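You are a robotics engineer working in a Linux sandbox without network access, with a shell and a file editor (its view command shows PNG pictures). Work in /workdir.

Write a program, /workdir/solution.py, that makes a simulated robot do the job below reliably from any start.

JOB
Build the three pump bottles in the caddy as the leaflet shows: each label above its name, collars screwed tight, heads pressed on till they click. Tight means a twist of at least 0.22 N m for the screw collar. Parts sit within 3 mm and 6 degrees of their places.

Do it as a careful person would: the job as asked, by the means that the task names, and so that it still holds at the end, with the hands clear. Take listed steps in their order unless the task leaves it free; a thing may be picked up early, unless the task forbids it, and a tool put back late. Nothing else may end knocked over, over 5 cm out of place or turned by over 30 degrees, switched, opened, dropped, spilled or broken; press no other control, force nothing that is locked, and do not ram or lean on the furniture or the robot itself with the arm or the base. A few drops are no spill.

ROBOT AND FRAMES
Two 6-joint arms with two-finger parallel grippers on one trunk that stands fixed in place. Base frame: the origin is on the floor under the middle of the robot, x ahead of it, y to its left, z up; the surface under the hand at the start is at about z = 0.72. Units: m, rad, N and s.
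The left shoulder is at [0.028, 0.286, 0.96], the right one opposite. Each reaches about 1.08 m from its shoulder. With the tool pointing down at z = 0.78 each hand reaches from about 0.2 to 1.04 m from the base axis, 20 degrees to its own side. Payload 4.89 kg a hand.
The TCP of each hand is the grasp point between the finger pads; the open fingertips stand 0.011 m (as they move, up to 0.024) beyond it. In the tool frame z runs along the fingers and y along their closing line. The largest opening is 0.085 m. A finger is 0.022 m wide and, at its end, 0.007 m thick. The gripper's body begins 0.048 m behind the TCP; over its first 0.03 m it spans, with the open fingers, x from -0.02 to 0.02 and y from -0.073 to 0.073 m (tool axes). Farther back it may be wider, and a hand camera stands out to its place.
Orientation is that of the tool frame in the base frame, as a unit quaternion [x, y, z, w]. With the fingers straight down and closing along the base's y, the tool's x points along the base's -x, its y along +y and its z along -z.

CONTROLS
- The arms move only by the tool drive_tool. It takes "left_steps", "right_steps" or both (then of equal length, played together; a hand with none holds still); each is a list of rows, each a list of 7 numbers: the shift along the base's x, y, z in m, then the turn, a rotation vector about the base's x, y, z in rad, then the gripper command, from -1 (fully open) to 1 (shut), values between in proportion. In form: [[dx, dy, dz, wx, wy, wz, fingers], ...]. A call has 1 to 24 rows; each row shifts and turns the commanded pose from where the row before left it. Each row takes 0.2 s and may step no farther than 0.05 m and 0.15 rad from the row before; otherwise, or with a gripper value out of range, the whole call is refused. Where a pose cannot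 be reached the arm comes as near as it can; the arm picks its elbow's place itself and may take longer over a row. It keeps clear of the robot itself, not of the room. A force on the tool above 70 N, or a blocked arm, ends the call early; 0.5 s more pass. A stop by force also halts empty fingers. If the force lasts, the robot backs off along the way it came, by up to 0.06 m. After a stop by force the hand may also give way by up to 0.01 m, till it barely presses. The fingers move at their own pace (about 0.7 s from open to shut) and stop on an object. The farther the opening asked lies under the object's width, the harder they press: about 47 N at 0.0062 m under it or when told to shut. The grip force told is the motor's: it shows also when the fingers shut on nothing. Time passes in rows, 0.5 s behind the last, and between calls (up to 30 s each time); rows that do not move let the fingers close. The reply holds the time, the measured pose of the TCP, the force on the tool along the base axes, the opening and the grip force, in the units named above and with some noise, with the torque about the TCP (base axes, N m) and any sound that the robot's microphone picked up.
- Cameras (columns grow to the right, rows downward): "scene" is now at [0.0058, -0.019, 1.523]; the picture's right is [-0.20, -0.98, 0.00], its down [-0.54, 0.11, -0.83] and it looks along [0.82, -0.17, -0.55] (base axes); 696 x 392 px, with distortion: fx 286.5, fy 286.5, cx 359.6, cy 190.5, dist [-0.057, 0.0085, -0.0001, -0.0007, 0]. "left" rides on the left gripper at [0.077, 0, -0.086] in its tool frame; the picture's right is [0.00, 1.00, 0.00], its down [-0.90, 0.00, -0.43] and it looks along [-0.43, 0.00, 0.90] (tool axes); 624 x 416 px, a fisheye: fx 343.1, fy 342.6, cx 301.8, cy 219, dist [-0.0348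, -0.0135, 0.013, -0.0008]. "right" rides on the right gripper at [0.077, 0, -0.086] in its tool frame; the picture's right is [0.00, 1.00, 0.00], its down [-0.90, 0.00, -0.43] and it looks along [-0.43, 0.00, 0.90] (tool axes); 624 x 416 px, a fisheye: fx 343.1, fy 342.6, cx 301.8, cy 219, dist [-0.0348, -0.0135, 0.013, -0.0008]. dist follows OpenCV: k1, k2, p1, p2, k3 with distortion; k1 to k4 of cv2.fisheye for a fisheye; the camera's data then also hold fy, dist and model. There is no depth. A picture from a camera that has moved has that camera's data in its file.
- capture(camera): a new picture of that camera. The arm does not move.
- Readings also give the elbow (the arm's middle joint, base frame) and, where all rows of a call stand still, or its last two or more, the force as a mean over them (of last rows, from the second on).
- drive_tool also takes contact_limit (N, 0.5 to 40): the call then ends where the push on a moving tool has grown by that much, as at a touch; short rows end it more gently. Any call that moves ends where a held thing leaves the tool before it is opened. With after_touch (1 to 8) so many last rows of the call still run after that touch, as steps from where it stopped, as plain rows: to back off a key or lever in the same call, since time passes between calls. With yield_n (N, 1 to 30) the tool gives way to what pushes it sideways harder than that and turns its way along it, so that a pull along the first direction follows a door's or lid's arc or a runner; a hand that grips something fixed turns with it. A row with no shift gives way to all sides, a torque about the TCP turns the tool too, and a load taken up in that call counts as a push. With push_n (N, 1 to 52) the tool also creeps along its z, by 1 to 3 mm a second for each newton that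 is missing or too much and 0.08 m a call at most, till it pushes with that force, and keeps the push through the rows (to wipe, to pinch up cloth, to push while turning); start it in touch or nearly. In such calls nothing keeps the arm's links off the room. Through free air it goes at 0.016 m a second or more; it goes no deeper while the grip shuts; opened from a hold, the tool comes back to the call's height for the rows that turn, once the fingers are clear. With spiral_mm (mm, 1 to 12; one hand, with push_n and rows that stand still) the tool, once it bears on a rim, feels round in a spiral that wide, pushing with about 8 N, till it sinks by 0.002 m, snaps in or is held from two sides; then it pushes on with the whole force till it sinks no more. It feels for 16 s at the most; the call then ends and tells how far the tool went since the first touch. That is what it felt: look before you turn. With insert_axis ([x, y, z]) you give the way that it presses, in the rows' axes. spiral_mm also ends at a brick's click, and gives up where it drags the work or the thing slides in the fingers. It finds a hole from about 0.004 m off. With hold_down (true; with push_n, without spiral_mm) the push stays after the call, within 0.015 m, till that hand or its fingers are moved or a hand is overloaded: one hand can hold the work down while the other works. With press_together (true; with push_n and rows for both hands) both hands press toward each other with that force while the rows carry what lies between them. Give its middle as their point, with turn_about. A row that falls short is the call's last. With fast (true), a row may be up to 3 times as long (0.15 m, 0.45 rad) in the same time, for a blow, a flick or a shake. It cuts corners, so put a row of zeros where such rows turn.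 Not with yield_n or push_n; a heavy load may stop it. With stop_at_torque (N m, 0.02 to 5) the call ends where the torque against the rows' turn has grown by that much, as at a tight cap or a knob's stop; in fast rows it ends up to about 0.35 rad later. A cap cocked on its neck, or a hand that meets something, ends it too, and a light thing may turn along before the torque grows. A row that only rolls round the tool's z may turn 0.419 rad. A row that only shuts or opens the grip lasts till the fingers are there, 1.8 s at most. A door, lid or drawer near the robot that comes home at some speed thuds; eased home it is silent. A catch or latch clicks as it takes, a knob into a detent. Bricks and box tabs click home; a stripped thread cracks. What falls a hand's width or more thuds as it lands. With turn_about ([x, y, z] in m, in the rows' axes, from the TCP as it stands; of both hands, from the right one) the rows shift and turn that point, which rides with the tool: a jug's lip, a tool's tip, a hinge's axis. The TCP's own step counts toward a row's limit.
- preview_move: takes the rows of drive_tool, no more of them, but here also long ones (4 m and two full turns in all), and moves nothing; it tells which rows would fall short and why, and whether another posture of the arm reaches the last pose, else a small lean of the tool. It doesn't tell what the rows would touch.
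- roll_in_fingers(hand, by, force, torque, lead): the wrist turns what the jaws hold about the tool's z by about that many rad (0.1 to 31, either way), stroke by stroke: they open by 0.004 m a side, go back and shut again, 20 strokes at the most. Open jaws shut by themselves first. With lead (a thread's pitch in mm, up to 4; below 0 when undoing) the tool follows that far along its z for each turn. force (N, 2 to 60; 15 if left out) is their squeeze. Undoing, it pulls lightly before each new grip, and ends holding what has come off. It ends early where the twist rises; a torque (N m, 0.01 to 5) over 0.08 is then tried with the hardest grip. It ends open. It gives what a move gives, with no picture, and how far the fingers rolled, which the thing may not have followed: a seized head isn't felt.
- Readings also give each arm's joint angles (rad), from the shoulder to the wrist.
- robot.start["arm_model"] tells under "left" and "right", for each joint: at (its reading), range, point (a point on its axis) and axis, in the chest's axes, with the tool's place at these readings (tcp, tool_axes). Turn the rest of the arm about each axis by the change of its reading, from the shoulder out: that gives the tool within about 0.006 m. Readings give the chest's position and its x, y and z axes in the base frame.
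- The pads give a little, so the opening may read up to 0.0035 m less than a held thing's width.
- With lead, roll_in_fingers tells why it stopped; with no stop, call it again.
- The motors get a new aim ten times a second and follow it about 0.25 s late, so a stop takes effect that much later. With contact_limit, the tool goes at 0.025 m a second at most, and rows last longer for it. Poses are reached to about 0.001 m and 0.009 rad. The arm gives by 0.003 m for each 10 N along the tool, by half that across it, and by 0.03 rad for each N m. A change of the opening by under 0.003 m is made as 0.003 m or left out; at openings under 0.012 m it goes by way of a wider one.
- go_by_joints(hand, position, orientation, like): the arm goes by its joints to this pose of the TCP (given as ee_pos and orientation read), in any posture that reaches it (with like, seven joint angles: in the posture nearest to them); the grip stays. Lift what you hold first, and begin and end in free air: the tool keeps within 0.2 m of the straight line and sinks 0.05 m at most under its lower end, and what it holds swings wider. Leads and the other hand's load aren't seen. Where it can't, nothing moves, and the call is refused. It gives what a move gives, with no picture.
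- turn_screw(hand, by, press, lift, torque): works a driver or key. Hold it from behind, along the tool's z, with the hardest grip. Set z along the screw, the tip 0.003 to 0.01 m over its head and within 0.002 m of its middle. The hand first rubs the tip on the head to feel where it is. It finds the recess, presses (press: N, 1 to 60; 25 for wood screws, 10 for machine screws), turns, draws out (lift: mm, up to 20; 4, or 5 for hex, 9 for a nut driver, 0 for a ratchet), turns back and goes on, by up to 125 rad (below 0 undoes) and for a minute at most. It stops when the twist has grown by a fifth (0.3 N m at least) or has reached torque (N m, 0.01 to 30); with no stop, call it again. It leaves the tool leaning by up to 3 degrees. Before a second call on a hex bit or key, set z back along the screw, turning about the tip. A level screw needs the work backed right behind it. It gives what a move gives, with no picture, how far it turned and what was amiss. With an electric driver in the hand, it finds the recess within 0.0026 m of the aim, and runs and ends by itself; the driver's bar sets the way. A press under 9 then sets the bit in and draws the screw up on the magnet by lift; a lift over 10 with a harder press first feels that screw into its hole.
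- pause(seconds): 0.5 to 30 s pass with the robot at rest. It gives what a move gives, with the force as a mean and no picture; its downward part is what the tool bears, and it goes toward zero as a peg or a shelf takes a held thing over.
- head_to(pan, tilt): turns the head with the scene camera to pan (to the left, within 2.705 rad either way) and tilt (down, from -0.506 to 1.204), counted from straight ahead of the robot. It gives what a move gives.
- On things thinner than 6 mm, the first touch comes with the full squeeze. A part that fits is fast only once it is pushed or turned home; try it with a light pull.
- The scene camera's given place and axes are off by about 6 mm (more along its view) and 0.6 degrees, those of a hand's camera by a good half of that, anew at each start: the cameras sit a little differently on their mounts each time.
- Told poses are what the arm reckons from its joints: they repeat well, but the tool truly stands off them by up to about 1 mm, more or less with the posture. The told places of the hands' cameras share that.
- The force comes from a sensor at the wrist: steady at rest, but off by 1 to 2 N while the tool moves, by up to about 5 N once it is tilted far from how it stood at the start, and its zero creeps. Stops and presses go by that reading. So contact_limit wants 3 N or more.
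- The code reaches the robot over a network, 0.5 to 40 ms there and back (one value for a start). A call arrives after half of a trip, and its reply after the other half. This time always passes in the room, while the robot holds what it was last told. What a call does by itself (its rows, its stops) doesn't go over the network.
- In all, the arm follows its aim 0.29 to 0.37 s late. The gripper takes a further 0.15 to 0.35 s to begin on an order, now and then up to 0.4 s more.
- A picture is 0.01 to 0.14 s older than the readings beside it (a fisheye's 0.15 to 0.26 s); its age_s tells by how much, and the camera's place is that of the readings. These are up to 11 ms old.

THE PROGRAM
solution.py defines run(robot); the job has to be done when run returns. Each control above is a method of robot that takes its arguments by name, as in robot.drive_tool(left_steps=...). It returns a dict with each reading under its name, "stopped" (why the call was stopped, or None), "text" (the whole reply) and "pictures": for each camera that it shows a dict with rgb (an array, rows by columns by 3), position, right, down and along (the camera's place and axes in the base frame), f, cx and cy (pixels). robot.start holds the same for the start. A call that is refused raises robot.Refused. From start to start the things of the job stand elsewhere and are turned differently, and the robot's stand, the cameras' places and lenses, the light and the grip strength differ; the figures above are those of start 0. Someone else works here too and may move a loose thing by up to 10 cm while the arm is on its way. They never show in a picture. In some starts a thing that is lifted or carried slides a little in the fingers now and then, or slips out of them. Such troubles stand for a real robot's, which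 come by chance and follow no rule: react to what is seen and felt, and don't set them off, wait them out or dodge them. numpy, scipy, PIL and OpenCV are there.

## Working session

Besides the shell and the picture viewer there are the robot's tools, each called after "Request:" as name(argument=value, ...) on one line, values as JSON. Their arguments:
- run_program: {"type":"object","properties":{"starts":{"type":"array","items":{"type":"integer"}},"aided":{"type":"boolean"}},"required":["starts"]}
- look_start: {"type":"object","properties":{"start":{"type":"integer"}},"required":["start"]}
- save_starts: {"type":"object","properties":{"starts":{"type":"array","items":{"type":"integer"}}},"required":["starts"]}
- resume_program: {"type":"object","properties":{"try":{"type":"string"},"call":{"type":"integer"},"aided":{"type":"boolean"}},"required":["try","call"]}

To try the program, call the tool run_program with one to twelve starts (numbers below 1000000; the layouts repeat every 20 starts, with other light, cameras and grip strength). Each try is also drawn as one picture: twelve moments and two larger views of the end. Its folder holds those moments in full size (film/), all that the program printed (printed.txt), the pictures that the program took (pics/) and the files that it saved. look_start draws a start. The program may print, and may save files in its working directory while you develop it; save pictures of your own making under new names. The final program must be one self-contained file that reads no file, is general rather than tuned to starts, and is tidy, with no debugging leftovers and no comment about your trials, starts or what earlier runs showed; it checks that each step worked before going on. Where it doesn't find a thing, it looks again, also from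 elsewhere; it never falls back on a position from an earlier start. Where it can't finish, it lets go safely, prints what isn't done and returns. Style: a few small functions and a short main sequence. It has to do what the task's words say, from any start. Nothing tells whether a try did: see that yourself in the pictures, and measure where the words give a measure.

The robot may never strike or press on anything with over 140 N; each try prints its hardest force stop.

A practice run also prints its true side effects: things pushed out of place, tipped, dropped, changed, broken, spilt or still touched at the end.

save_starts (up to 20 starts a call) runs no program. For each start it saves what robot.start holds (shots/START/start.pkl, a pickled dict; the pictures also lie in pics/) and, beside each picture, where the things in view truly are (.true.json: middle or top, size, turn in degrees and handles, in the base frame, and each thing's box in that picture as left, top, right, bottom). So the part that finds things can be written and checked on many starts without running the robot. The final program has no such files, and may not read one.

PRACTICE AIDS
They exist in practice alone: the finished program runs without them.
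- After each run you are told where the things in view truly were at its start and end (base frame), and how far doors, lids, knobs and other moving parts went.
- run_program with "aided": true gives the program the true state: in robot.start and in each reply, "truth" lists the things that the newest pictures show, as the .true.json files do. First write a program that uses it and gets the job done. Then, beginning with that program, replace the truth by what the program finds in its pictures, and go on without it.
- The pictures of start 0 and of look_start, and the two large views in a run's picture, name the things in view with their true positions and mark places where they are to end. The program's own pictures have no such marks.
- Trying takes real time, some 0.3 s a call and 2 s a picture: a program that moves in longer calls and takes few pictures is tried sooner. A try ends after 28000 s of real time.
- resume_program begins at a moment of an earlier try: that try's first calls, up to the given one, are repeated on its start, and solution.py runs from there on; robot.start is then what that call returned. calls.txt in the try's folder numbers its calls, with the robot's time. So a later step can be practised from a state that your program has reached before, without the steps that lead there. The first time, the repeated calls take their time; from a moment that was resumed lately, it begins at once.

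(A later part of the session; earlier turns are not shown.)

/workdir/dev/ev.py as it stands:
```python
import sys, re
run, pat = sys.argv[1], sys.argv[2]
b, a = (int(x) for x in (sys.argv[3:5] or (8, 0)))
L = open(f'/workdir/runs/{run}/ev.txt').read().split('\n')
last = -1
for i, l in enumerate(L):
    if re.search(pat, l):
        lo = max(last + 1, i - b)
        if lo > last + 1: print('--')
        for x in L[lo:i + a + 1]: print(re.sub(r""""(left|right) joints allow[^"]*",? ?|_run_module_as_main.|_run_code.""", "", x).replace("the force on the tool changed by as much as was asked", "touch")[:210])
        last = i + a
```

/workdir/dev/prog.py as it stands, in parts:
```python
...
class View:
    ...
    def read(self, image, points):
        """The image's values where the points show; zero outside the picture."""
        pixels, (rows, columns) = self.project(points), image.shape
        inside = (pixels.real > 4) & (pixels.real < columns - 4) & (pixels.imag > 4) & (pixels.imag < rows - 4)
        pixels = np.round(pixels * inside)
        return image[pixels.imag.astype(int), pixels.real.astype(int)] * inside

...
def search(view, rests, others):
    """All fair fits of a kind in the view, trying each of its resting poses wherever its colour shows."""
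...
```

Request:
run_program(starts=[100,101,102,103,104,105,106,107,108,109,110,111])

```text
start 100: the program ran to its end; ended at 1163 s after 655 calls; force stops 0; side effects: none; picture: runs/025_start100/film.png
truly, at the start (base frame, m): shower caddy middle [0.74, -0.03, 0.742], turned -90.0 degrees; refill bottle middle [0.805, 0.143, 0.785], turned -90.0 degrees; dip tube pump middle [0.805, -0.214, 0.805], turned -90.0 degrees; refill bottle middle [0.805, 0.289, 0.785], turned -90.0 degrees; dip tube pump middle [0.805, -0.276, 0.805], turned -90.0 degrees; refill bottle middle [0.805, 0.216, 0.785], turned -90.0 degrees; dip tube pump middle [0.805, -0.338, 0.805], turned -90.0 degrees; screw collar middle [0.71, 0.278, 0.738], turned -90.0 degrees; pump head middle [0.708, -0.214, 0.739], turned -90.0 degrees; screw collar middle [0.71, 0.216, 0.738], turned -90.0 degrees; pump head middle [0.708, -0.276, 0.739], turned -90.0 degrees; screw collar middle [0.706, 0.124, 0.738], turned -14.0 degrees; pump head middle [0.708, -0.338, 0.739], turned -90.0 degrees; bottle board middle [0.76, 0.216, 0.724], turned -90.0 degrees; pump board middle [0.76, -0.276, 0.778], turned -90.0 degrees
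truly, at the end (base frame, m): shower caddy middle [0.74, -0.03, 0.742], turned -90.0 degrees; refill bottle middle [0.74, 0.045, 0.788], turned -90.0 degrees; dip tube pump middle [0.74, -0.103, 0.813], turned -91.0 degrees; refill bottle middle [0.74, -0.029, 0.788], turned -90.0 degrees; dip tube pump middle [0.739, 0.045, 0.813], turned -91.0 degrees; refill bottle middle [0.74, -0.104, 0.788], turned -90.0 degrees; dip tube pump middle [0.741, -0.029, 0.813], turned -87.0 degrees; screw collar middle [0.74, -0.104, 0.842], turned 83.0 degrees; pump head middle [0.728, -0.103, 0.884], turned -90.0 degrees; screw collar middle [0.74, 0.045, 0.842], turned 85.0 degrees; pump head middle [0.727, 0.045, 0.884], turned -90.0 degrees; screw collar middle [0.74, -0.029, 0.842], turned 172.0 degrees; pump head middle [0.729, -0.029, 0.884], turned -90.0 degrees; pump board middle [0.76, -0.276, 0.778], turned -90.0 degrees
teal bottle: built
purple bottle: built
orange bottle: built

start 101: the program ran to its end; ended at 1131 s after 652 calls; force stops 0; side effects: none; picture: runs/025_start101/film.png
truly, at the start (base frame, m): shower caddy middle [0.74, 0.02, 0.742], turned -90.0 degrees; refill bottle middle [0.797, 0.184, 0.785], turned -93.0 degrees; dip tube pump middle [0.805, -0.164, 0.805], turned -90.0 degrees; refill bottle middle [0.805, 0.329, 0.785], turned -93.0 degrees; dip tube pump middle [0.805, -0.226, 0.805], turned -90.0 degrees; refill bottle middle [0.801, 0.257, 0.785], turned -93.0 degrees; dip tube pump middle [0.805, -0.288, 0.805], turned -90.0 degrees; screw collar middle [0.71, 0.324, 0.738], turned -93.0 degrees; pump head middle [0.708, -0.164, 0.739], turned -90.0 degrees; screw collar middle [0.706, 0.262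, 0.738], turned -93.0 degrees; pump head middle [0.708, -0.226, 0.739], turned -90.0 degrees; screw collar middle [0.703, 0.2, 0.738], turned -93.0 degrees; pump head middle [0.708, -0.288, 0.739], turned -90.0 degrees; bottle board middle [0.756, 0.259, 0.724], turned -93.0 degrees; pump board middle [0.76, -0.226, 0.778], turned -90.0 degrees; small towel middle [1.037, 0.485, 0.742], its own corners [[1.007, 0.483, 0.723], [0.921, 0.421, 0.751], [0.968, 0.446, 0.779], [1.125, 0.613, 0.728]], 26% lying open
truly, at the end (base frame, m): shower caddy middle [0.74, 0.02, 0.742], turned -90.0 degrees; refill bottle middle [0.74, 0.095, 0.788], turned -90.0 degrees; dip tube pump middle [0.741, -0.054, 0.813], turned -94.0 degrees; refill bottle middle [0.741, 0.02, 0.788], turned -90.0 degrees; dip tube pump middle [0.74, 0.095, 0.813], turned -91.0 degrees; refill bottle middle [0.741, -0.054, 0.788], turned -90.0 degrees; dip tube pump middle [0.741, 0.02, 0.813], turned -90.0 degrees; screw collar middle [0.741, -0.054, 0.842], turned 80.0 degrees; pump head middle [0.729, 0.02, 0.884], turned -90.0 degrees; screw collar middle [0.74, 0.095, 0.842], turned 82.0 degrees; pump head middle [0.728, -0.054, 0.884], turned -91.0 degrees; screw collar middle [0.741, 0.02, 0.842], turned 81.0 degrees; pump head middle [0.728, 0.095, 0.884], turned -90.0 degrees; bottle board middle [0.756, 0.259, 0.724], turned -93.0 degrees; pump board middle [0.76, -0.226, 0.778], turned -90.0 degrees
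teal bottle: built
purple bottle: built
orange bottle: built

start 102: the program ran to its end; ended at 1114 s after 632 calls; force stops 0; side effects: none; picture: runs/025_start102/film.png
truly, at the start (base frame, m): shower caddy middle [0.689, -0.129, 0.742], turned -89.0 degrees; refill bottle middle [0.741, 0.043, 0.785], turned -93.0 degrees; dip tube pump middle [0.755, -0.314, 0.805], turned -90.0 degrees; refill bottle middle [0.749, 0.187, 0.785], turned -93.0 degrees; dip tube pump middle [0.755, -0.376, 0.805], turned -90.0 degrees; refill bottle middle [0.745, 0.115, 0.785], turned -93.0 degrees; dip tube pump middle [0.755, -0.438, 0.805], turned -90.0 degrees; screw collar middle [0.654, 0.182, 0.738], turned -93.0 degrees; pump head middle [0.658, -0.314, 0.739], turned -90.0 degrees; screw collar middle [0.65, 0.121, 0.738], turned -93.0 degrees; pump head middle [0.658, -0.376, 0.739], turned -90.0 degrees; screw collar middle [0.646, 0.059, 0.738], turned -93.0 degrees; pump head middle [0.658, -0.438, 0.739], turned -90.0 degrees; pump board middle [0.71, -0.376, 0.778], turned -90.0 degrees; bottle board middle [0.7, 0.118, 0.724], turned -93.0 degrees
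truly, at the end (base frame, m): shower caddy middle [0.69, -0.129, 0.742], turned -89.0 degrees; refill bottle middle [0.689, -0.055, 0.788], turned -89.0 degrees; dip tube pump middle [0.69, -0.128, 0.813], turned -88.0 degrees; refill bottle middle [0.69, -0.128, 0.788], turned -89.0 degrees; dip tube pump middle [0.688, -0.055, 0.813], turned -91.0 degrees; refill bottle middle [0.69, -0.203, 0.788], turned -89.0 degrees; dip tube pump middle [0.691, -0.203, 0.813], turned -93.0 degrees; screw collar middle [0.69, -0.203, 0.842], turned 83.0 degrees; pump head middle [0.679, -0.203, 0.884], turned -90.0 degrees; screw collar middle [0.689, -0.055, 0.842], turned 78.0 degrees; pump head middle [0.676, -0.055, 0.884], turned -89.0 degrees; screw collar middle [0.69, -0.128, 0.842], turned 81.0 degrees; pump head middle [0.678, -0.128, 0.884], turned -89.0 degrees; pump board middle [0.71, -0.375, 0.778], turned -90.0 degrees
teal bottle: built
purple bottle: built
orange bottle: built

start 103: the program ran to its end; ended at 1164 s after 662 calls; force stops 0; side effects: none; picture: runs/025_start103/film.png
truly, at the start (base frame, m): shower caddy middle [0.69, -0.13, 0.742], turned -90.0 degrees; refill bottle middle [0.749, 0.049, 0.785], turned -101.0 degrees; dip tube pump middle [0.755, -0.314, 0.805], turned -90.0 degrees; refill bottle middle [0.777, 0.191, 0.785], turned -101.0 degrees; dip tube pump middle [0.755, -0.376, 0.805], turned -90.0 degrees; refill bottle middle [0.763, 0.12, 0.785], turned -101.0 degrees; dip tube pump middle [0.755, -0.438, 0.805], turned -90.0 degrees; screw collar middle [0.682, 0.199, 0.738], turned -101.0 degrees; pump head middle [0.658, -0.314, 0.739], turned -90.0 degrees; screw collar middle [0.67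, 0.138, 0.738], turned -101.0 degrees; pump head middle [0.658, -0.376, 0.739], turned -90.0 degrees; screw collar middle [0.658, 0.078, 0.738], turned -101.0 degrees; pump head middle [0.658, -0.438, 0.739], turned -90.0 degrees; pump board middle [0.71, -0.376, 0.778], turned -90.0 degrees; bottle board middle [0.719, 0.129, 0.724], turned -101.0 degrees
truly, at the end (base frame, m): shower caddy middle [0.69, -0.13, 0.742], turned -90.0 degrees; refill bottle middle [0.69, -0.057, 0.788], turned -90.0 degrees; dip tube pump middle [0.69, -0.057, 0.813], turned -95.0 degrees; refill bottle middle [0.69, -0.13, 0.788], turned -90.0 degrees; dip tube pump middle [0.69, -0.13, 0.813], turned -91.0 degrees; refill bottle middle [0.69, -0.204, 0.788], turned -90.0 degrees; dip tube pump middle [0.69, -0.203, 0.813], turned -91.0 degrees; screw collar middle [0.69, -0.204, 0.842], turned 70.0 degrees; pump head middle [0.678, -0.203, 0.884], turned -89.0 degrees; screw collar middle [0.69, -0.13, 0.842], turned 64.0 degrees; pump head middle [0.678, -0.057, 0.884], turned -90.0 degrees; screw collar middle [0.69, -0.057, 0.842], turned 69.0 degrees; pump head middle [0.678, -0.13, 0.884], turned -90.0 degrees; pump board middle [0.71, -0.376, 0.778], turned -90.0 degrees
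teal bottle: built
purple bottle: built
orange bottle: built

start 104: the program ran to its end; ended at 1172 s after 655 calls; force stops 0; side effects: none; picture: runs/025_start104/film.png
truly, at the start (base frame, m): shower caddy middle [0.738, -0.132, 0.742], turned -93.0 degrees; refill bottle middle [0.805, 0.043, 0.785], turned -90.0 degrees; dip tube pump middle [0.805, -0.314, 0.805], turned -90.0 degrees; refill bottle middle [0.805, 0.189, 0.785], turned -90.0 degrees; dip tube pump middle [0.805, -0.376, 0.805], turned -90.0 degrees; refill bottle middle [0.805, 0.116, 0.785], turned -90.0 degrees; dip tube pump middle [0.805, -0.438, 0.805], turned -90.0 degrees; screw collar middle [0.71, 0.178, 0.738], turned -90.0 degrees; pump head middle [0.708, -0.314, 0.739], turned -90.0 degrees; screw collar middle [0.71, 0.116, 0.738], turned -90.0 degrees; pump head middle [0.708, -0.376, 0.739], turned -90.0 degrees; screw collar middle [0.71, 0.054, 0.738], turned -90.0 degrees; pump head middle [0.708, -0.438, 0.739], turned -90.0 degrees; bottle board middle [0.76, 0.116, 0.724], turned -90.0 degrees; pump board middle [0.76, -0.376, 0.778], turned -90.0 degrees
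truly, at the end (base frame, m): shower caddy middle [0.738, -0.132, 0.742], turned -93.0 degrees; refill bottle middle [0.742, -0.057, 0.788], turned -93.0 degrees; dip tube pump middle [0.742, -0.057, 0.813], turned -71.0 degrees; refill bottle middle [0.739, -0.131, 0.788], turned -93.0 degrees; dip tube pump middle [0.738, -0.131, 0.813], turned -94.0 degrees; refill bottle middle [0.735, -0.205, 0.788], turned -92.0 degrees; dip tube pump middle [0.735, -0.205, 0.813], turned -77.0 degrees; screw collar middle [0.735, -0.205, 0.842], turned 80.0 degrees; pump head middle [0.726, -0.131, 0.884], turned -93.0 degrees; screw collar middle [0.742, -0.057, 0.842], turned 82.0 degrees; pump head middle [0.723, -0.205, 0.884], turned -93.0 degrees; screw collar middle [0.739, -0.131, 0.842], turned 81.0 degrees; pump head middle [0.73, -0.057, 0.884], turned -92.0 degrees; pump board middle [0.76, -0.376, 0.778], turned -90.0 degrees
teal bottle: built
purple bottle: built
orange bottle: built

start 105: the program ran to its end; ended at 1185 s after 675 calls; force stops 0; side effects: none; picture: runs/025_start105/film.png
truly, at the start (base frame, m): shower caddy middle [0.641, -0.072, 0.742], turned -89.0 degrees; refill bottle middle [0.704, 0.094, 0.785], turned -96.0 degrees; dip tube pump middle [0.705, -0.264, 0.805], turned -90.0 degrees; refill bottle middle [0.72, 0.238, 0.785], turned -96.0 degrees; dip tube pump middle [0.705, -0.326, 0.805], turned -90.0 degrees; refill bottle middle [0.712, 0.166, 0.785], turned -96.0 degrees; dip tube pump middle [0.705, -0.388, 0.805], turned -90.0 degrees; screw collar middle [0.624, 0.237, 0.738], turned -96.0 degrees; pump head middle [0.608, -0.264, 0.739], turned -90.0 degrees; screw collar middle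 [0.618, 0.176, 0.738], turned -96.0 degrees; pump head middle [0.608, -0.326, 0.739], turned -90.0 degrees; screw collar middle [0.611, 0.114, 0.738], turned -96.0 degrees; pump head middle [0.608, -0.388, 0.739], turned -90.0 degrees; pump board middle [0.66, -0.326, 0.778], turned -90.0 degrees; bottle board middle [0.667, 0.17, 0.724], turned -96.0 degrees
truly, at the end (base frame, m): shower caddy middle [0.641, -0.072, 0.742], turned -89.0 degrees; refill bottle middle [0.641, 0.003, 0.788], turned -89.0 degrees; dip tube pump middle [0.641, 0.003, 0.813], turned -88.0 degrees; refill bottle middle [0.641, -0.072, 0.788], turned -89.0 degrees; dip tube pump middle [0.641, -0.071, 0.813], turned -93.0 degrees; refill bottle middle [0.642, -0.146, 0.788], turned -89.0 degrees; dip tube pump middle [0.643, -0.146, 0.813], turned -90.0 degrees; screw collar middle [0.642, -0.146, 0.842], turned 76.0 degrees; pump head middle [0.629, -0.072, 0.884], turned -90.0 degrees; screw collar middle [0.641, 0.003, 0.842], turned 78.0 degrees; pump head middle [0.629, 0.003, 0.884], turned -89.0 degrees; screw collar middle [0.641, -0.072, 0.842], turned 78.0 degrees; pump head middle [0.63, -0.146, 0.884], turned -90.0 degrees; pump board middle [0.66, -0.326, 0.778], turned -90.0 degrees; bottle board middle [0.667, 0.17, 0.724], turned -96.0 degrees
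bring: the right hand has not closed on its part
teal bottle: built
purple bottle: built
orange bottle: built

start 106: the program ran to its end; ended at 1188 s after 692 calls; force stops 0; side effects: none; picture: runs/025_start106/film.png
truly, at the start (base frame, m): shower caddy middle [0.64, 0.02, 0.742], turned -90.0 degrees; refill bottle middle [0.705, 0.193, 0.785], turned -90.0 degrees; dip tube pump middle [0.705, -0.164, 0.805], turned -90.0 degrees; refill bottle middle [0.705, 0.339, 0.785], turned -90.0 degrees; dip tube pump middle [0.705, -0.226, 0.805], turned -90.0 degrees; refill bottle middle [0.705, 0.266, 0.785], turned -90.0 degrees; dip tube pump middle [0.705, -0.288, 0.805], turned -90.0 degrees; screw collar middle [0.61, 0.328, 0.738], turned -90.0 degrees; pump head middle [0.608, -0.164, 0.739], turned -90.0 degrees; screw collar middle [0.61, 0.266, 0.738], turned -90.0 degrees; pump head middle [0.608, -0.226, 0.739], turned -90.0 degrees; screw collar middle [0.61, 0.204, 0.738], turned -90.0 degrees; pump head middle [0.608, -0.288, 0.739], turned -90.0 degrees; pump board middle [0.66, -0.226, 0.778], turned -90.0 degrees; bottle board middle [0.66, 0.266, 0.724], turned -90.0 degrees
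truly, at the end (base frame, m): shower caddy middle [0.64, 0.02, 0.742], turned -90.0 degrees; refill bottle middle [0.641, 0.095, 0.788], turned -90.0 degrees; dip tube pump middle [0.64, 0.095, 0.813], turned -84.0 degrees; refill bottle middle [0.64, 0.02, 0.788], turned -90.0 degrees; dip tube pump middle [0.641, -0.053, 0.813], turned -93.0 degrees; refill bottle middle [0.64, -0.053, 0.788], turned -90.0 degrees; dip tube pump middle [0.64, 0.02, 0.813], turned -94.0 degrees; screw collar middle [0.64, -0.053, 0.842], turned 86.0 degrees; pump head middle [0.628, 0.02, 0.884], turned -90.0 degrees; screw collar middle [0.641, 0.095, 0.842], turned 84.0 degrees; pump head middle [0.628, 0.095, 0.884], turned -90.0 degrees; screw collar middle [0.64, 0.02, 0.842], turned 83.0 degrees; pump head middle [0.629, -0.053, 0.884], turned -90.0 degrees; bottle board middle [0.66, 0.266, 0.724], turned -90.0 degrees; pump board middle [0.66, -0.226, 0.778], turned -90.0 degrees
teal bottle: built
purple bottle: built
orange bottle: built

start 107: the program ran to its end; ended at 1194 s after 702 calls; force stops 0; side effects: none; picture: runs/025_start107/film.png
truly, at the start (base frame, m): shower caddy middle [0.69, 0.02, 0.742], turned -90.0 degrees; refill bottle middle [0.745, 0.195, 0.785], turned -99.0 degrees; dip tube pump middle [0.755, -0.164, 0.805], turned -90.0 degrees; refill bottle middle [0.768, 0.338, 0.785], turned -99.0 degrees; dip tube pump middle [0.755, -0.226, 0.805], turned -90.0 degrees; refill bottle middle [0.756, 0.266, 0.785], turned -99.0 degrees; dip tube pump middle [0.755, -0.288, 0.805], turned -90.0 degrees; screw collar middle [0.673, 0.343, 0.738], turned -99.0 degrees; pump head middle [0.658, -0.164, 0.739],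 turned -90.0 degrees; screw collar middle [0.663, 0.281, 0.738], turned -99.0 degrees; pump head middle [0.658, -0.226, 0.739], turned -90.0 degrees; screw collar middle [0.653, 0.22, 0.738], turned -99.0 degrees; pump head middle [0.658, -0.288, 0.739], turned -90.0 degrees; pump board middle [0.71, -0.226, 0.778], turned -90.0 degrees; bottle board middle [0.712, 0.273, 0.724], turned -99.0 degrees
truly, at the end (base frame, m): shower caddy middle [0.69, 0.02, 0.742], turned -90.0 degrees; refill bottle middle [0.691, 0.095, 0.788], turned -90.0 degrees; dip tube pump middle [0.691, 0.095, 0.813], turned -94.0 degrees; refill bottle middle [0.69, 0.021, 0.788], turned -90.0 degrees; dip tube pump middle [0.69, -0.053, 0.813], turned -94.0 degrees; refill bottle middle [0.69, -0.053, 0.788], turned -90.0 degrees; dip tube pump middle [0.69, 0.021, 0.813], turned -90.0 degrees; screw collar middle [0.69, -0.053, 0.842], turned 74.0 degrees; pump head middle [0.678, -0.053, 0.884], turned -90.0 degrees; screw collar middle [0.69, 0.021, 0.842], turned 65.0 degrees; pump head middle [0.678, 0.095, 0.884], turned -91.0 degrees; screw collar middle [0.691, 0.095, 0.842], turned 74.0 degrees; pump head middle [0.677, 0.021, 0.884], turned -90.0 degrees; bottle board middle [0.712, 0.273, 0.724], turned -99.0 degrees; pump board middle [0.71, -0.226, 0.778], turned -90.0 degrees
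teal bottle: built
purple bottle: built
orange bottle: built

start 108: the program ran to its end; ended at 1256 s after 792 calls; force stops 1, the hardest at 70 N; side effects: none; picture: runs/025_start108/film.png
truly, at the start (base frame, m): shower caddy middle [0.739, -0.132, 0.742], turned -90.0 degrees; refill bottle middle [0.803, 0.052, 0.785], turned -92.0 degrees; dip tube pump middle [0.805, -0.314, 0.805], turned -90.0 degrees; refill bottle middle [0.808, 0.197, 0.785], turned -92.0 degrees; dip tube pump middle [0.805, -0.376, 0.805], turned -90.0 degrees; refill bottle middle [0.805, 0.125, 0.785], turned -92.0 degrees; dip tube pump middle [0.805, -0.438, 0.805], turned -90.0 degrees; screw collar middle [0.712, 0.19, 0.738], turned -92.0 degrees; pump head middle [0.708, -0.314, 0.739], turned -90.0 degrees; screw collar middle [0.711, 0.128, 0.738], turned -92.0 degrees; pump head middle [0.708, -0.376, 0.739], turned -90.0 degrees; screw collar middle [0.709, 0.066, 0.738], turned -92.0 degrees; pump head middle [0.708, -0.438, 0.739], turned -90.0 degrees; pump board middle [0.76, -0.376, 0.778], turned -90.0 degrees; bottle board middle [0.76, 0.126, 0.724], turned -92.0 degrees
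truly, at the end (base frame, m): shower caddy middle [0.739, -0.132, 0.742], turned -90.0 degrees; refill bottle middle [0.74, -0.058, 0.788], turned -90.0 degrees; dip tube pump middle [0.739, -0.058, 0.813], turned -97.0 degrees; refill bottle middle [0.74, -0.133, 0.788], turned -90.0 degrees; dip tube pump middle [0.741, -0.206, 0.813], turned -93.0 degrees; refill bottle middle [0.741, -0.206, 0.788], turned -90.0 degrees; dip tube pump middle [0.74, -0.132, 0.813], turned -85.0 degrees; screw collar middle [0.741, -0.206, 0.842], turned 82.0 degrees; pump head middle [0.727, -0.058, 0.884], turned -89.0 degrees; screw collar middle [0.74, -0.133, 0.842], turned 83.0 degrees; pump head middle [0.728, -0.206, 0.884], turned -89.0 degrees; screw collar middle [0.74, -0.058, 0.842], turned 83.0 degrees; pump head middle [0.728, -0.132, 0.884], turned -89.0 degrees; pump board middle [0.76, -0.376, 0.778], turned -90.0 degrees
press: stopped in row 5 (right hand): the force on the tool passed its limit at 70 N (the readings are from after the stop); the commanded pose is now the measured one
teal bottle: built
purple bottle: built
orange bottle: built

start 109: the program ran to its end; ended at 1266 s after 830 calls; force stops 0; side effects: none; picture: runs/025_start109/film.png
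truly, at the start (base frame, m): shower caddy middle [0.74, -0.13, 0.742], turned -90.0 degrees; refill bottle middle [0.805, 0.043, 0.785], turned -90.0 degrees; dip tube pump middle [0.805, -0.314, 0.805], turned -90.0 degrees; refill bottle middle [0.805, 0.189, 0.785], turned -90.0 degrees; dip tube pump middle [0.805, -0.376, 0.805], turned -90.0 degrees; refill bottle middle [0.805, 0.116, 0.785], turned -90.0 degrees; dip tube pump middle [0.805, -0.438, 0.805], turned -90.0 degrees; screw collar middle [0.71, 0.178, 0.738], turned -90.0 degrees; pump head middle [0.708, -0.314, 0.739], turned -90.0 degrees; screw collar middle [0.71, 0.116, 0.738], turned -90.0 degrees; pump head middle [0.708, -0.376, 0.739], turned -90.0 degrees; screw collar middle [0.71, 0.054, 0.738], turned -90.0 degrees; pump head middle [0.708, -0.438, 0.739], turned -90.0 degrees; pump board middle [0.76, -0.376, 0.778], turned -90.0 degrees; bottle board middle [0.76, 0.116, 0.724], turned -90.0 degrees
truly, at the end (base frame, m): shower caddy middle [0.74, -0.13, 0.742], turned -90.0 degrees; refill bottle middle [0.741, -0.056, 0.788], turned -90.0 degrees; dip tube pump middle [0.74, -0.056, 0.813], turned -96.0 degrees; refill bottle middle [0.74, -0.13, 0.788], turned -90.0 degrees; dip tube pump middle [0.74, -0.13, 0.813], turned -94.0 degrees; refill bottle middle [0.74, -0.203, 0.788], turned -90.0 degrees; dip tube pump middle [0.74, -0.204, 0.813], turned -89.0 degrees; screw collar middle [0.74, -0.203, 0.842], turned 83.0 degrees; pump head middle [0.728, -0.13, 0.884], turned -90.0 degrees; screw collar middle [0.741, -0.056, 0.842], turned 83.0 degrees; pump head middle [0.728, -0.204, 0.884], turned -90.0 degrees; screw collar middle [0.74, -0.13, 0.842], turned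 85.0 degrees; pump head middle [0.728, -0.056, 0.884], turned -91.0 degrees; pump board middle [0.76, -0.376, 0.778], turned -90.0 degrees
teal bottle: built
purple bottle: built
orange bottle: built

start 110: the program ran to its end; ended at 1215 s after 724 calls; force stops 0; side effects: none; picture: runs/025_start110/film.png
truly, at the start (base frame, m): shower caddy middle [0.687, -0.026, 0.742], turned -91.0 degrees; refill bottle middle [0.748, 0.147, 0.785], turned -87.0 degrees; dip tube pump middle [0.755, -0.214, 0.805], turned -90.0 degrees; refill bottle middle [0.74, 0.292, 0.785], turned -87.0 degrees; dip tube pump middle [0.755, -0.276, 0.805], turned -90.0 degrees; refill bottle middle [0.744, 0.22, 0.785], turned -87.0 degrees; dip tube pump middle [0.755, -0.338, 0.805], turned -90.0 degrees; screw collar middle [0.646, 0.276, 0.738], turned -87.0 degrees; pump head middle [0.658, -0.214, 0.739], turned -90.0 degrees; screw collar middle [0.649, 0.215, 0.738], turned -87.0 degrees; pump head middle [0.658, -0.276, 0.739], turned -90.0 degrees; screw collar middle [0.653, 0.153, 0.738], turned -87.0 degrees; pump head middle [0.658, -0.338, 0.739], turned -90.0 degrees; bottle board middle [0.699, 0.217, 0.724], turned -87.0 degrees; pump board middle [0.71, -0.276, 0.778], turned -90.0 degrees; small towel middle [0.987, 0.435, 0.742], its own corners [[0.957, 0.433, 0.723], [0.871, 0.371, 0.751], [0.918, 0.396, 0.779], [1.075, 0.563, 0.728]], 26% lying open
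truly, at the end (base frame, m): shower caddy middle [0.688, -0.026, 0.742], turned -91.0 degrees; refill bottle middle [0.689, 0.049, 0.788], turned -91.0 degrees; dip tube pump middle [0.689, 0.049, 0.813], turned -96.0 degrees; refill bottle middle [0.688, -0.025, 0.788], turned -91.0 degrees; dip tube pump middle [0.687, -0.099, 0.813], turned -92.0 degrees; refill bottle middle [0.687, -0.1, 0.788], turned -91.0 degrees; dip tube pump middle [0.688, -0.025, 0.813], turned -91.0 degrees; screw collar middle [0.688, -0.025, 0.842], turned 87.0 degrees; pump head middle [0.675, -0.099, 0.884], turned -90.0 degrees; screw collar middle [0.689, 0.049, 0.842], turned 87.0 degrees; pump head middle [0.676, -0.025, 0.884], turned -91.0 degrees; screw collar middle [0.687, -0.1, 0.842], turned 86.0 degrees; pump head middle [0.676, 0.049, 0.884], turned -91.0 degrees; pump board middle [0.71, -0.276, 0.778], turned -90.0 degrees; bottle board middle [0.699, 0.217, 0.724], turned -87.0 degrees
bring: the left hand has not closed on its part
teal bottle: built
purple bottle: built
orange bottle: built

start 111: the program ran to its end; ended at 1186 s after 669 calls; force stops 0; side effects: none; picture: runs/025_start111/film.png
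truly, at the start (base frame, m): shower caddy middle [0.69, -0.08, 0.742], turned -90.0 degrees; refill bottle middle [0.733, 0.084, 0.785], turned -97.0 degrees; dip tube pump middle [0.755, -0.264, 0.805], turned -90.0 degrees; refill bottle middle [0.751, 0.228, 0.785], turned -97.0 degrees; dip tube pump middle [0.755, -0.326, 0.805], turned -90.0 degrees; refill bottle middle [0.742, 0.156, 0.785], turned -97.0 degrees; dip tube pump middle [0.755, -0.388, 0.805], turned -90.0 degrees; screw collar middle [0.656, 0.229, 0.738], turned -97.0 degrees; pump head middle [0.658, -0.264, 0.739], turned -90.0 degrees; screw collar middle [0.648, 0.168, 0.738], turned -97.0 degrees; pump head middle [0.658, -0.326, 0.739], turned -90.0 degrees; screw collar middle [0.64, 0.106, 0.738], turned -97.0 degrees; pump head middle [0.658, -0.388, 0.739], turned -90.0 degrees; pump board middle [0.71, -0.326, 0.778], turned -90.0 degrees; bottle board middle [0.698, 0.162, 0.724], turned -97.0 degrees
truly, at the end (base frame, m): shower caddy middle [0.69, -0.08, 0.742], turned -90.0 degrees; refill bottle middle [0.691, -0.005, 0.788], turned -90.0 degrees; dip tube pump middle [0.69, -0.08, 0.813], turned -90.0 degrees; refill bottle middle [0.691, -0.08, 0.788], turned -90.0 degrees; dip tube pump middle [0.69, -0.005, 0.813], turned -89.0 degrees; refill bottle middle [0.691, -0.154, 0.788], turned -90.0 degrees; dip tube pump middle [0.691, -0.154, 0.813], turned -94.0 degrees; screw collar middle [0.691, -0.154, 0.842], turned 65.0 degrees; pump head middle [0.678, -0.154, 0.884], turned -90.0 degrees; screw collar middle [0.691, -0.005, 0.842], turned 69.0 degrees; pump head middle [0.678, -0.005, 0.884], turned -90.0 degrees; screw collar middle [0.691, -0.08, 0.842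], turned 83.0 degrees; pump head middle [0.678, -0.08, 0.884], turned -90.0 degrees; pump board middle [0.71, -0.326, 0.778], turned -90.0 degrees
bring: the collar is not where it was
teal bottle: built
purple bottle: built
orange bottle: built
```

```bash
cd /workdir; python dev/ev.py 025_start108 TROUBLE 14 22 | cut -c1-260
```

```text
--
652 1047.7 travel/move/drive r 2 [0.7114, -0.0584, 0.9914] 0.0848 [-0.7, -1.8, -0.7] 0.03 
654 PIC 87 bring/inspect/look_at/look_at
      fit 87 track locate caddy [ 739.1 -133.4  720. ] yaw 0.4 tilt 0.0 q 0.65  0.4s
      fit 87 track locate teal bottle [739.1 -58.7 732. ] yaw 0.8 tilt 0.0 q 0.69  0.1s
      fit 87 track inspect head [739.3 -58.8 879. ] yaw 1.2 tilt 0.2 q 0.68  1.2s
STEP 654 press [0]
656 1052.4 travel/move/drive r 3 [0.739, -0.0587, 0.9341] 0.0352 [-1.6, -0.3, -0.2] -0.03 
658 PIC 88 press/stand_over
      fit 88 track locate caddy [ 739.1 -133.3  720. ] yaw 0.4 tilt 0.0 q 0.62  0.4s
      fit 88 track locate teal bottle [739.1 -58.6 732. ] yaw 0.7 tilt 0.0 q 0.63  0.1s
659 1055.3 press/set_fingers/drive r 1 [0.739, -0.0587, 0.9342] 0.0 [-1.4, -0.4, 0.0] -0.03 
660 1056.2 approach/feel/drive r 1 [0.7387, -0.0587, 0.9305] 0.0 [-1.9, -0.7, -0.2] -0.01 
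661 1058.0 press/feel/drive r 7 [0.7401, -0.0587, 0.9216] 0.0 [-1.6, -0.5, 1.1] -0.02 ['stopped in row 6 (right hand): touch; the commanded pose now l']
662 1059.5 press/drive r 15 [0.7409, -0.0586, 0.9177] 0.0 [-2.0, -1.5, 2.5] -0.04 ['heard: snap', 'stops so far: 1, the hardest at 70 N', 'stopped in row 5 (right hand): the force on the tool passed its limit a
TROUBLE ('stopped in row 5 (right hand): the force on the tool passed its limit at 70 N (the readings are from after the stop); the commanded pose is now the measured one',) press/drive
665 1063.8 release/set_fingers/drive r 1 [0.741, -0.0586, 0.9179] 0.0108 [-1.5, -1.3, 2.3] -0.03 ['stops so far: 1, the hardest at 70 N']
666 1064.6 let_go/rise/drive r 1 [0.7409, -0.0585, 0.9322] 0.0108 [-1.1, -0.4, -0.4] -0.04 ['stops so far: 1, the hardest at 70 N']
668 1066.1 travel/move/drive r 1 [0.7389, -0.0582, 0.9341] 0.0348 [-0.9, -1.0, -0.4] -0.03 ['stops so far: 1, the hardest at 70 N']
670 PIC 89 press/stand_over
      fit 89 track locate caddy [ 739.  -133.3  720. ] yaw 0.3 tilt 0.0 q 0.63  0.5s
      fit 89 track locate teal bottle [739.4 -58.7 732. ] yaw 0.5 tilt 0.0 q 0.67  0.1s
671 1069.1 press/set_fingers/drive r 1 [0.7389, -0.0582, 0.9341] 0.0 [-0.9, -0.8, -0.6] -0.03 ['stops so far: 1, the hardest at 70 N']
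672 1069.9 approach/feel/drive r 1 [0.7401, -0.0586, 0.9311] 0.0 [-0.7, -0.8, -0.3] -0.03 ['stops so far: 1, the hardest at 70 N']
673 1072.0 press/feel/drive r 7 [0.7396, -0.0589, 0.9173] 0.0 [-1.3, -1.3, 1.2] -0.03 ['stops so far: 1, the hardest at 70 N', 'stopped in row 7 (right hand): touch; the commanded pose now l']
674 1075.6 press/drive r 15 [0.7398, -0.0586, 0.9168] 0.0 [-5.8, -2.6, 47.6] -0.06 ['stops so far: 1, the hardest at 70 N']
675 1076.5 press/rise/drive r 1 [0.74, -0.0584, 0.9171] 0.0 [-2.9, -2.1, 15.4] -0.06 ['stops so far: 1, the hardest at 70 N']
STEP 675 point_spout [0]
677 1077.5 look_at/rise/drive r 1 [0.7387, -0.0588, 0.9254] 0.0 [-0.4, -0.9, -0.2] -0.04 ['stops so far: 1, the hardest at 70 N']
678 1078.9 travel/rise/drive r 1 [0.7389, -0.0587, 0.9344] 0.0852 [-1.2, -0.4, 0.3] -0.04 ['stops so far: 1, the hardest at 70 N']
679 1080.2 travel/move/drive r 3 [0.7127, -0.0585, 0.9848] 0.0852 [-0.4, -1.7, -1.9] 0.02 ['stops so far: 1, the hardest at 70 N']
681 PIC 90 point_spout/inspect/look_at/look_at
      fit 90 track locate caddy [ 739.1 -133.4  720. ] yaw 0.3 tilt 0.0 q 0.64  0.4s
      fit 90 track locate teal bottle [739.6 -58.4 732. ] yaw 0.6 tilt 0.0 q 0.67  0.1s
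      fit 90 track inspect head [740.  -58.4 874.8] yaw 1.1 tilt 0.3 q 0.63  1.3s
STEP 681 bring [1, 'head']
683 1085.5 travel/move/drive r 8 [0.7468, -0.3738, 1.0332] 0.0852 [-1.7, -1.3, 0.0] -0.04 ['stops so far: 1, the hardest at 70 N']
685 PIC 91 fetch/find/survey/look_at/look_at
```

```bash
cd /workdir; for s in 105 110 111; do echo == $s; python dev/ev.py 025_start$s TROUBLE 13 8 | cut -c1-230; done
```

```text
== 105
--
546 PIC 89 fetch/find/examine/look_at/look_at
      fit 89 identify examine head [ 620.9 -264.2  729. ] yaw 0.0 tilt 0.0 q 0.62  1.8s
PLAN 548 head [ 621. -264.  737.] tilt 0 right yaw 0 lean 0.45 w 23.9 z 757.0 cost 0.0 0s []
549 986.9 travel/move/drive r 2 [0.5405, -0.2642, 0.9365] 0.0352 [1.3, 2.8, -1.3] -0.2 
550 988.8 approach/feel/drive r 6 [0.5405, -0.2642, 0.9099] 0.0352 [0.8, 2.5, -0.9] -0.16 
551 993.8 approach/feel/drive r 22 [0.5885, -0.2643, 0.8105] 0.0352 [0.4, 2.6, -0.8] -0.17 
553 PIC 90 bring/fetch/hover
      fit 90 relocate hover head [ 621.8 -264.1  729. ] yaw -0.4 tilt 0.0 q 0.61  0.4s
      fit 90 relocate hover head [ 622.1 -264.1  745.8] yaw -1.9 tilt 179.6 q 0.46  0.3s
554 998.6 pick/feel/drive r 12 [0.6149, -0.2639, 0.7571] 0.0352 [0.2, 2.3, -0.8] -0.14 
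556 PIC 91 bring/fetch/pick
      fit 91 relocate pick head [ 619.4 -268.3  729. ] yaw -5.0 tilt 0.0 q 0.15  0.4s
557 1001.8 clasp/set_fingers/drive r 1 [0.6148, -0.264, 0.7572] 0.0 [0.5, 2.1, -0.8] -0.14 
TROUBLE ('the right hand has not closed on its part',) bring/fetch/pick/clasp
560 1006.1 release/set_fingers/drive r 1 [0.615, -0.2642, 0.7565] 0.0109 [0.7, 2.1, -0.7] -0.13 
561 1008.1 let_go/rise/drive r 7 [0.54, -0.2643, 0.9095] 0.0109 [1.3, 2.2, -1.7] -0.17 
562 1009.2 let_go/rise/drive r 2 [0.5398, -0.2642, 0.9361] 0.0109 [0.8, 2.1, -1.7] -0.16 
564 1011.1 travel/move/drive r 6 [0.615, -0.0796, 0.9927] 0.0851 [0.9, 2.0, -1.3] -0.1 
566 PIC 92 bring/inspect/look_at/look_at
      fit 92 track locate caddy [641.5 -71.8 720.1] yaw 0.5 tilt 0.0 q 0.64  0.5s
      fit 92 track locate purple bottle [641.1 -72.1 732. ] yaw 0.5 tilt 0.0 q 0.67  0.1s
      fit 92 track inspect head [641.1 -71.6 883.1] yaw 22.5 tilt 0.1 q 0.14  1.4s
== 110
--
      fit 63 identify examine collar [652.9 151.9 727. ] yaw 0.0 tilt 0.1 q 0.75  0.7s
PLAN 393 collar [653. 152. 736.] tilt 0 left yaw 0 lean 0.00 w 33.9 z 752.5 cost 0.0 0s []
394 612.6 travel/move/drive l 3 [0.6532, 0.1519, 0.9346] 0.0448 [0.3, 0.7, 0.7] 0.01 
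395 613.9 approach/feel/drive l 3 [0.6536, 0.152, 0.9221] 0.0448 [0.2, 0.4, 0.7] 0.02 
396 618.9 approach/feel/drive l 22 [0.6531, 0.1519, 0.812] 0.0448 [0.3, 0.0, 0.7] 0.03 
398 PIC 64 bring/fetch/hover
      fit 64 relocate hover collar [652.3 152.6 728.5] yaw 0.1 tilt 0.0 q 0.63  0.1s
      fit 64 relocate hover collar [652.5 152.9 745.7] yaw 0.1 tilt 175.7 q 0.49  0.1s
399 621.0 pick/move/drive l 1 [0.6526, 0.1531, 0.8135] 0.0448 [0.2, -0.1, 0.4] 0.01 
400 624.0 pick/feel/drive l 12 [0.6526, 0.1532, 0.7538] 0.0448 [0.3, 0.2, 0.9] 0.03 
402 PIC 65 bring/fetch/pick
      fit 65 relocate pick collar [648.2 155.4 730.6] yaw 0.0 tilt 0.0 q 0.14  0.1s
403 627.2 clasp/set_fingers/drive l 1 [0.6527, 0.1532, 0.7541] 0.0 [0.2, 0.3, 0.4] 0.03 
TROUBLE ('the left hand has not closed on its part',) bring/fetch/pick/clasp
405 629.9 release/set_fingers/drive l 1 [0.6527, 0.1532, 0.7541] 0.0108 [0.3, 0.3, 0.6] 0.02 
406 632.0 let_go/rise/drive l 7 [0.6522, 0.1519, 0.9221] 0.0108 [0.6, 0.0, 0.1] 0.0 
407 632.8 let_go/rise/drive l 1 [0.6523, 0.1518, 0.934] 0.0108 [0.0, 0.3, -0.1] 0.01 
410 635.9 travel/move/drive l 5 [0.6614, -0.0348, 0.9509] 0.0852 [-0.3, 0.9, -1.1] -0.05 
412 PIC 66 bring/inspect/look_at/look_at
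      fit 66 track locate caddy [686.4 -26.3 719.8] yaw -1.0 tilt 0.0 q 0.59  0.4s
      fit 66 track locate purple bottle [686.4 -26.4 731.9] yaw -1.3 tilt 0.0 q 0.67  0.1s
      fit 66 track inspect collar [687.  -29.9 834.7] yaw -1.6 tilt 0.8 q 0.25  0.0s
== 111
--
342 PIC 62 fetch/find/survey/look_at/look_at
      fit 62 search survey collar [640.  105.5 725.1] yaw 0.0 tilt 0.1 q 0.78  0.2s
      fit 62 search survey collar [655.6 230.2 723.2] yaw 0.0 tilt 0.1 q 0.76  0.2s
344 587.8 travel/move/drive l 4 [0.612, 0.1057, 0.9367] 0.0853 [-0.2, -0.3, 0.1] 0.01 
346 PIC 63 fetch/find/examine/look_at/look_at
      fit 63 identify examine collar [641.7 106.6 725.5] yaw 0.0 tilt 0.1 q 0.74  0.7s
PLAN 348 collar [642. 107. 735.] tilt 0 left yaw 0 lean 0.00 w 33.9 z 751.0 cost 0.0 0s []
349 591.0 travel/move/drive l 3 [0.6417, 0.1057, 0.934] 0.0452 [-0.3, -0.4, 0.2] -0.01 
350 592.2 approach/feel/drive l 3 [0.6422, 0.1067, 0.9204] 0.0452 [0.1, -0.4, 0.4] 0.0 
351 597.3 approach/feel/drive l 22 [0.6423, 0.1063, 0.8106] 0.0452 [0.7, -0.3, 0.3] -0.01 
353 PIC 64 bring/fetch/hover
      fit 64 relocate hover collar [644.1 105.6 724.6] yaw 0.1 tilt 0.0 q 0.14  0.1s
      fit 64 relocate hover collar [645.1 109.6 742.2] yaw 0.0 tilt 177.7 q 0.12  0.0s
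TROUBLE ('the collar is not where it was',) bring/fetch/hover
355 601.7 let_go/rise/drive l 5 [0.6414, 0.1069, 0.921] 0.0452 [0.4, -0.2, -0.5] -0.02 
356 602.5 let_go/rise/drive l 1 [0.6415, 0.107, 0.9341] 0.0452 [0.1, 0.0, -0.1] -0.04 
359 605.8 travel/move/drive l 5 [0.6644, -0.0883, 0.951] 0.0853 [0.2, 0.2, -0.7] 0.01 
361 PIC 65 bring/inspect/look_at/look_at
      fit 65 track locate caddy [690.5 -79.8 719.9] yaw 0.3 tilt 0.0 q 0.56  0.4s
      fit 65 track locate purple bottle [690.2 -79.5 732. ] yaw 0.1 tilt 0.0 q 0.60  0.1s
      fit 65 track inspect collar [691.  -82.8 834.7] yaw 0.3 tilt 0.8 q 0.25  0.0s
363 609.5 travel/move/drive l 7 [0.6965, 0.161, 1.0328] 0.0853 [0.3, -0.2, -0.3] 0.0 
```

View /workdir/runs/025_start108/film.png

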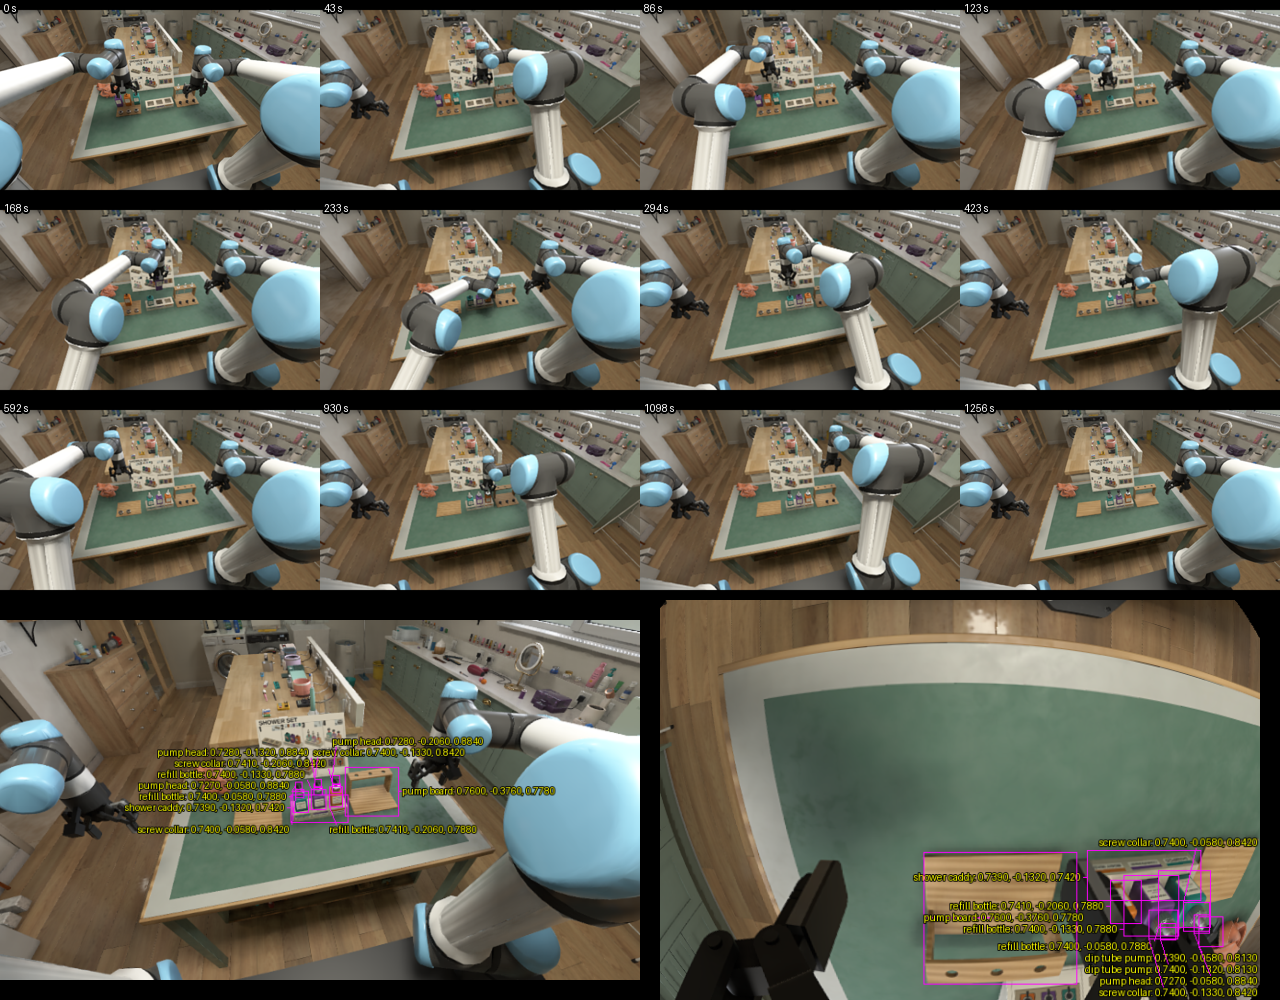

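```bash
cd /workdir; cat > dev/st.py <<'EOF'
import re, sys, glob, ast
for d in sorted(glob.glob('/workdir/runs/%s_*' % sys.argv[1])):
    L = open(d + '/ev.txt').read().split('\n'); out = []; pr = []
    for i, l in enumerate(L):
        if 'tighten/clasp' in l or ('clasp/set_fingers' in l and i + 1 < len(L) and 'twist' in L[i + 1]):
            mz = lambda l: float(l.split(']')[2].split()[0])
            z = mz(l); j = i + 1; m = []
            while 'twist' in L[j]: m.append(mz(L[j]) - z); j += 1
            out.append('%.2f/%+.2f(%d)' % (max(m), m[-1], len(m)))
        if 'press/drive' in l:
            pr.append(('S' if 'snap' in l else '-') + '%.1f' % (float(l.split('[')[1].split(']')[0].split(',')[2]) * 1e3 - 900) + '/%.0fN' % float(l.split('[')[2].split(']')[0].split(',')[2]))
    heard = [(l.split()[2], re.search(r"heard: [^']*", l).group()) for l in L if 'heard' in l and 'press/drive' not in l]
    print(d[-8:], ' '.join(out), '|', ' '.join(pr), heard)
EOF
python dev/st.py 025; grep -h "roll\|tighten/" runs/025_start100/ev.txt | cut -c1-330 | head -8
```

```text
start100 0.36/-0.01(25) 0.36/-0.01(34) 0.38/-0.04(13) | -17.4/50N -17.4/48N S17.4/47N [('bring/feel/drive', 'heard: snap'), ('bring/feel/drive', 'heard: snap')]
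start101 0.37/-0.01(21) 0.36/-0.01(18) 0.38/+0.00(16) | S17.1/47N S17.0/50N S17.3/48N []
start102 0.44/+0.01(13) 0.38/-0.03(17) 0.47/-0.01(13) | -17.1/50N S16.8/48N -17.1/49N [('bring/feel/drive', 'heard: snap'), ('bring/feel/drive', 'heard: snap')]
start103 0.38/-0.01(40) 0.36/+0.02(21) 0.37/+0.01(20) | -17.3/48N -17.3/48N -17.2/48N [('bring/feel/drive', 'heard: snap'), ('bring/feel/drive', 'heard: snap'), ('bring/feel/drive', 'heard: snap')]
start104 0.38/+0.00(15) 0.38/-0.01(21) 0.43/+0.00(10) | -17.0/47N -17.1/48N S17.0/47N [('bring/feel/drive', 'heard: snap'), ('bring/feel/drive', 'heard: snap')]
start105 0.38/+0.00(11) 0.37/-0.03(41) 0.42/-0.03(13) | S17.4/47N -17.5/48N -17.4/49N [('bring/feel/drive', 'heard: snap'), ('bring/feel/drive', 'heard: snap')]
start106 0.37/-0.01(20) 0.37/-0.01(70) 0.36/+0.00(24) | -17.0/46N -17.3/48N -17.1/47N [('bring/feel/drive', 'heard: snap'), ('bring/feel/drive', 'heard: snap'), ('bring/feel/drive', 'heard: snap')]
start107 0.38/-0.01(62) 0.36/+0.02(14) 0.38/+0.01(39) | -17.2/48N -17.1/48N -17.1/48N [('bring/feel/drive', 'heard: snap'), ('bring/feel/drive', 'heard: snap'), ('bring/feel/drive', 'heard: snap')]
305 PIC 60 tighten/stand_over
307 543.3 tighten l 0 [0.7398, 0.044, 0.8587] 0.0521 [0.0, 0.1, -0.6] 0.01 ['fingers rolled: 15.568', 'strokes: 8', 'stopped: the twist at the wrist rose to the torque asked for']
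308 544.3 tighten/move/drive l 2 [0.7386, 0.0441, 0.8585] 0.0459 [0.0, 0.8, -0.7] 0.0 
310 546.7 tighten/twist/drive l 1 [0.7386, 0.0441, 0.8589] 0.0347 [0.0, 0.3, -0.5] 0.0 
311 547.5 tighten/twist/drive l 1 [0.7385, 0.0442, 0.8589] 0.0347 [-0.1, 1.0, -0.4] 0.0 
312 548.4 tighten/twist/drive l 1 [0.7385, 0.0442, 0.8588] 0.0347 [0.0, 0.6, -0.3] 0.0 
313 549.3 tighten/twist/drive l 1 [0.7384, 0.0442, 0.8588] 0.0347 [-0.8, 0.3, -0.6] 0.0 
314 550.1 tighten/twist/drive l 1 [0.7384, 0.0442, 0.8588] 0.0347 [-0.4, 0.4, 0.1] 0.0 Traceback (most recent call last):
  File "/workdir/dev/st.py", line 11, in <module>
    pr.append(('S' if 'snap' in l else '-') + '%.1f' % (float(l.split('[')[1].split(']')[0].split(',')[2]) * 1e3 - 900) + '/%.0fN' % float(l.split('[')[2].split(']')[0].split(',')[2]))
                                                              ~~~~~~~~~~~~^^^
IndexError: list index out of range
```

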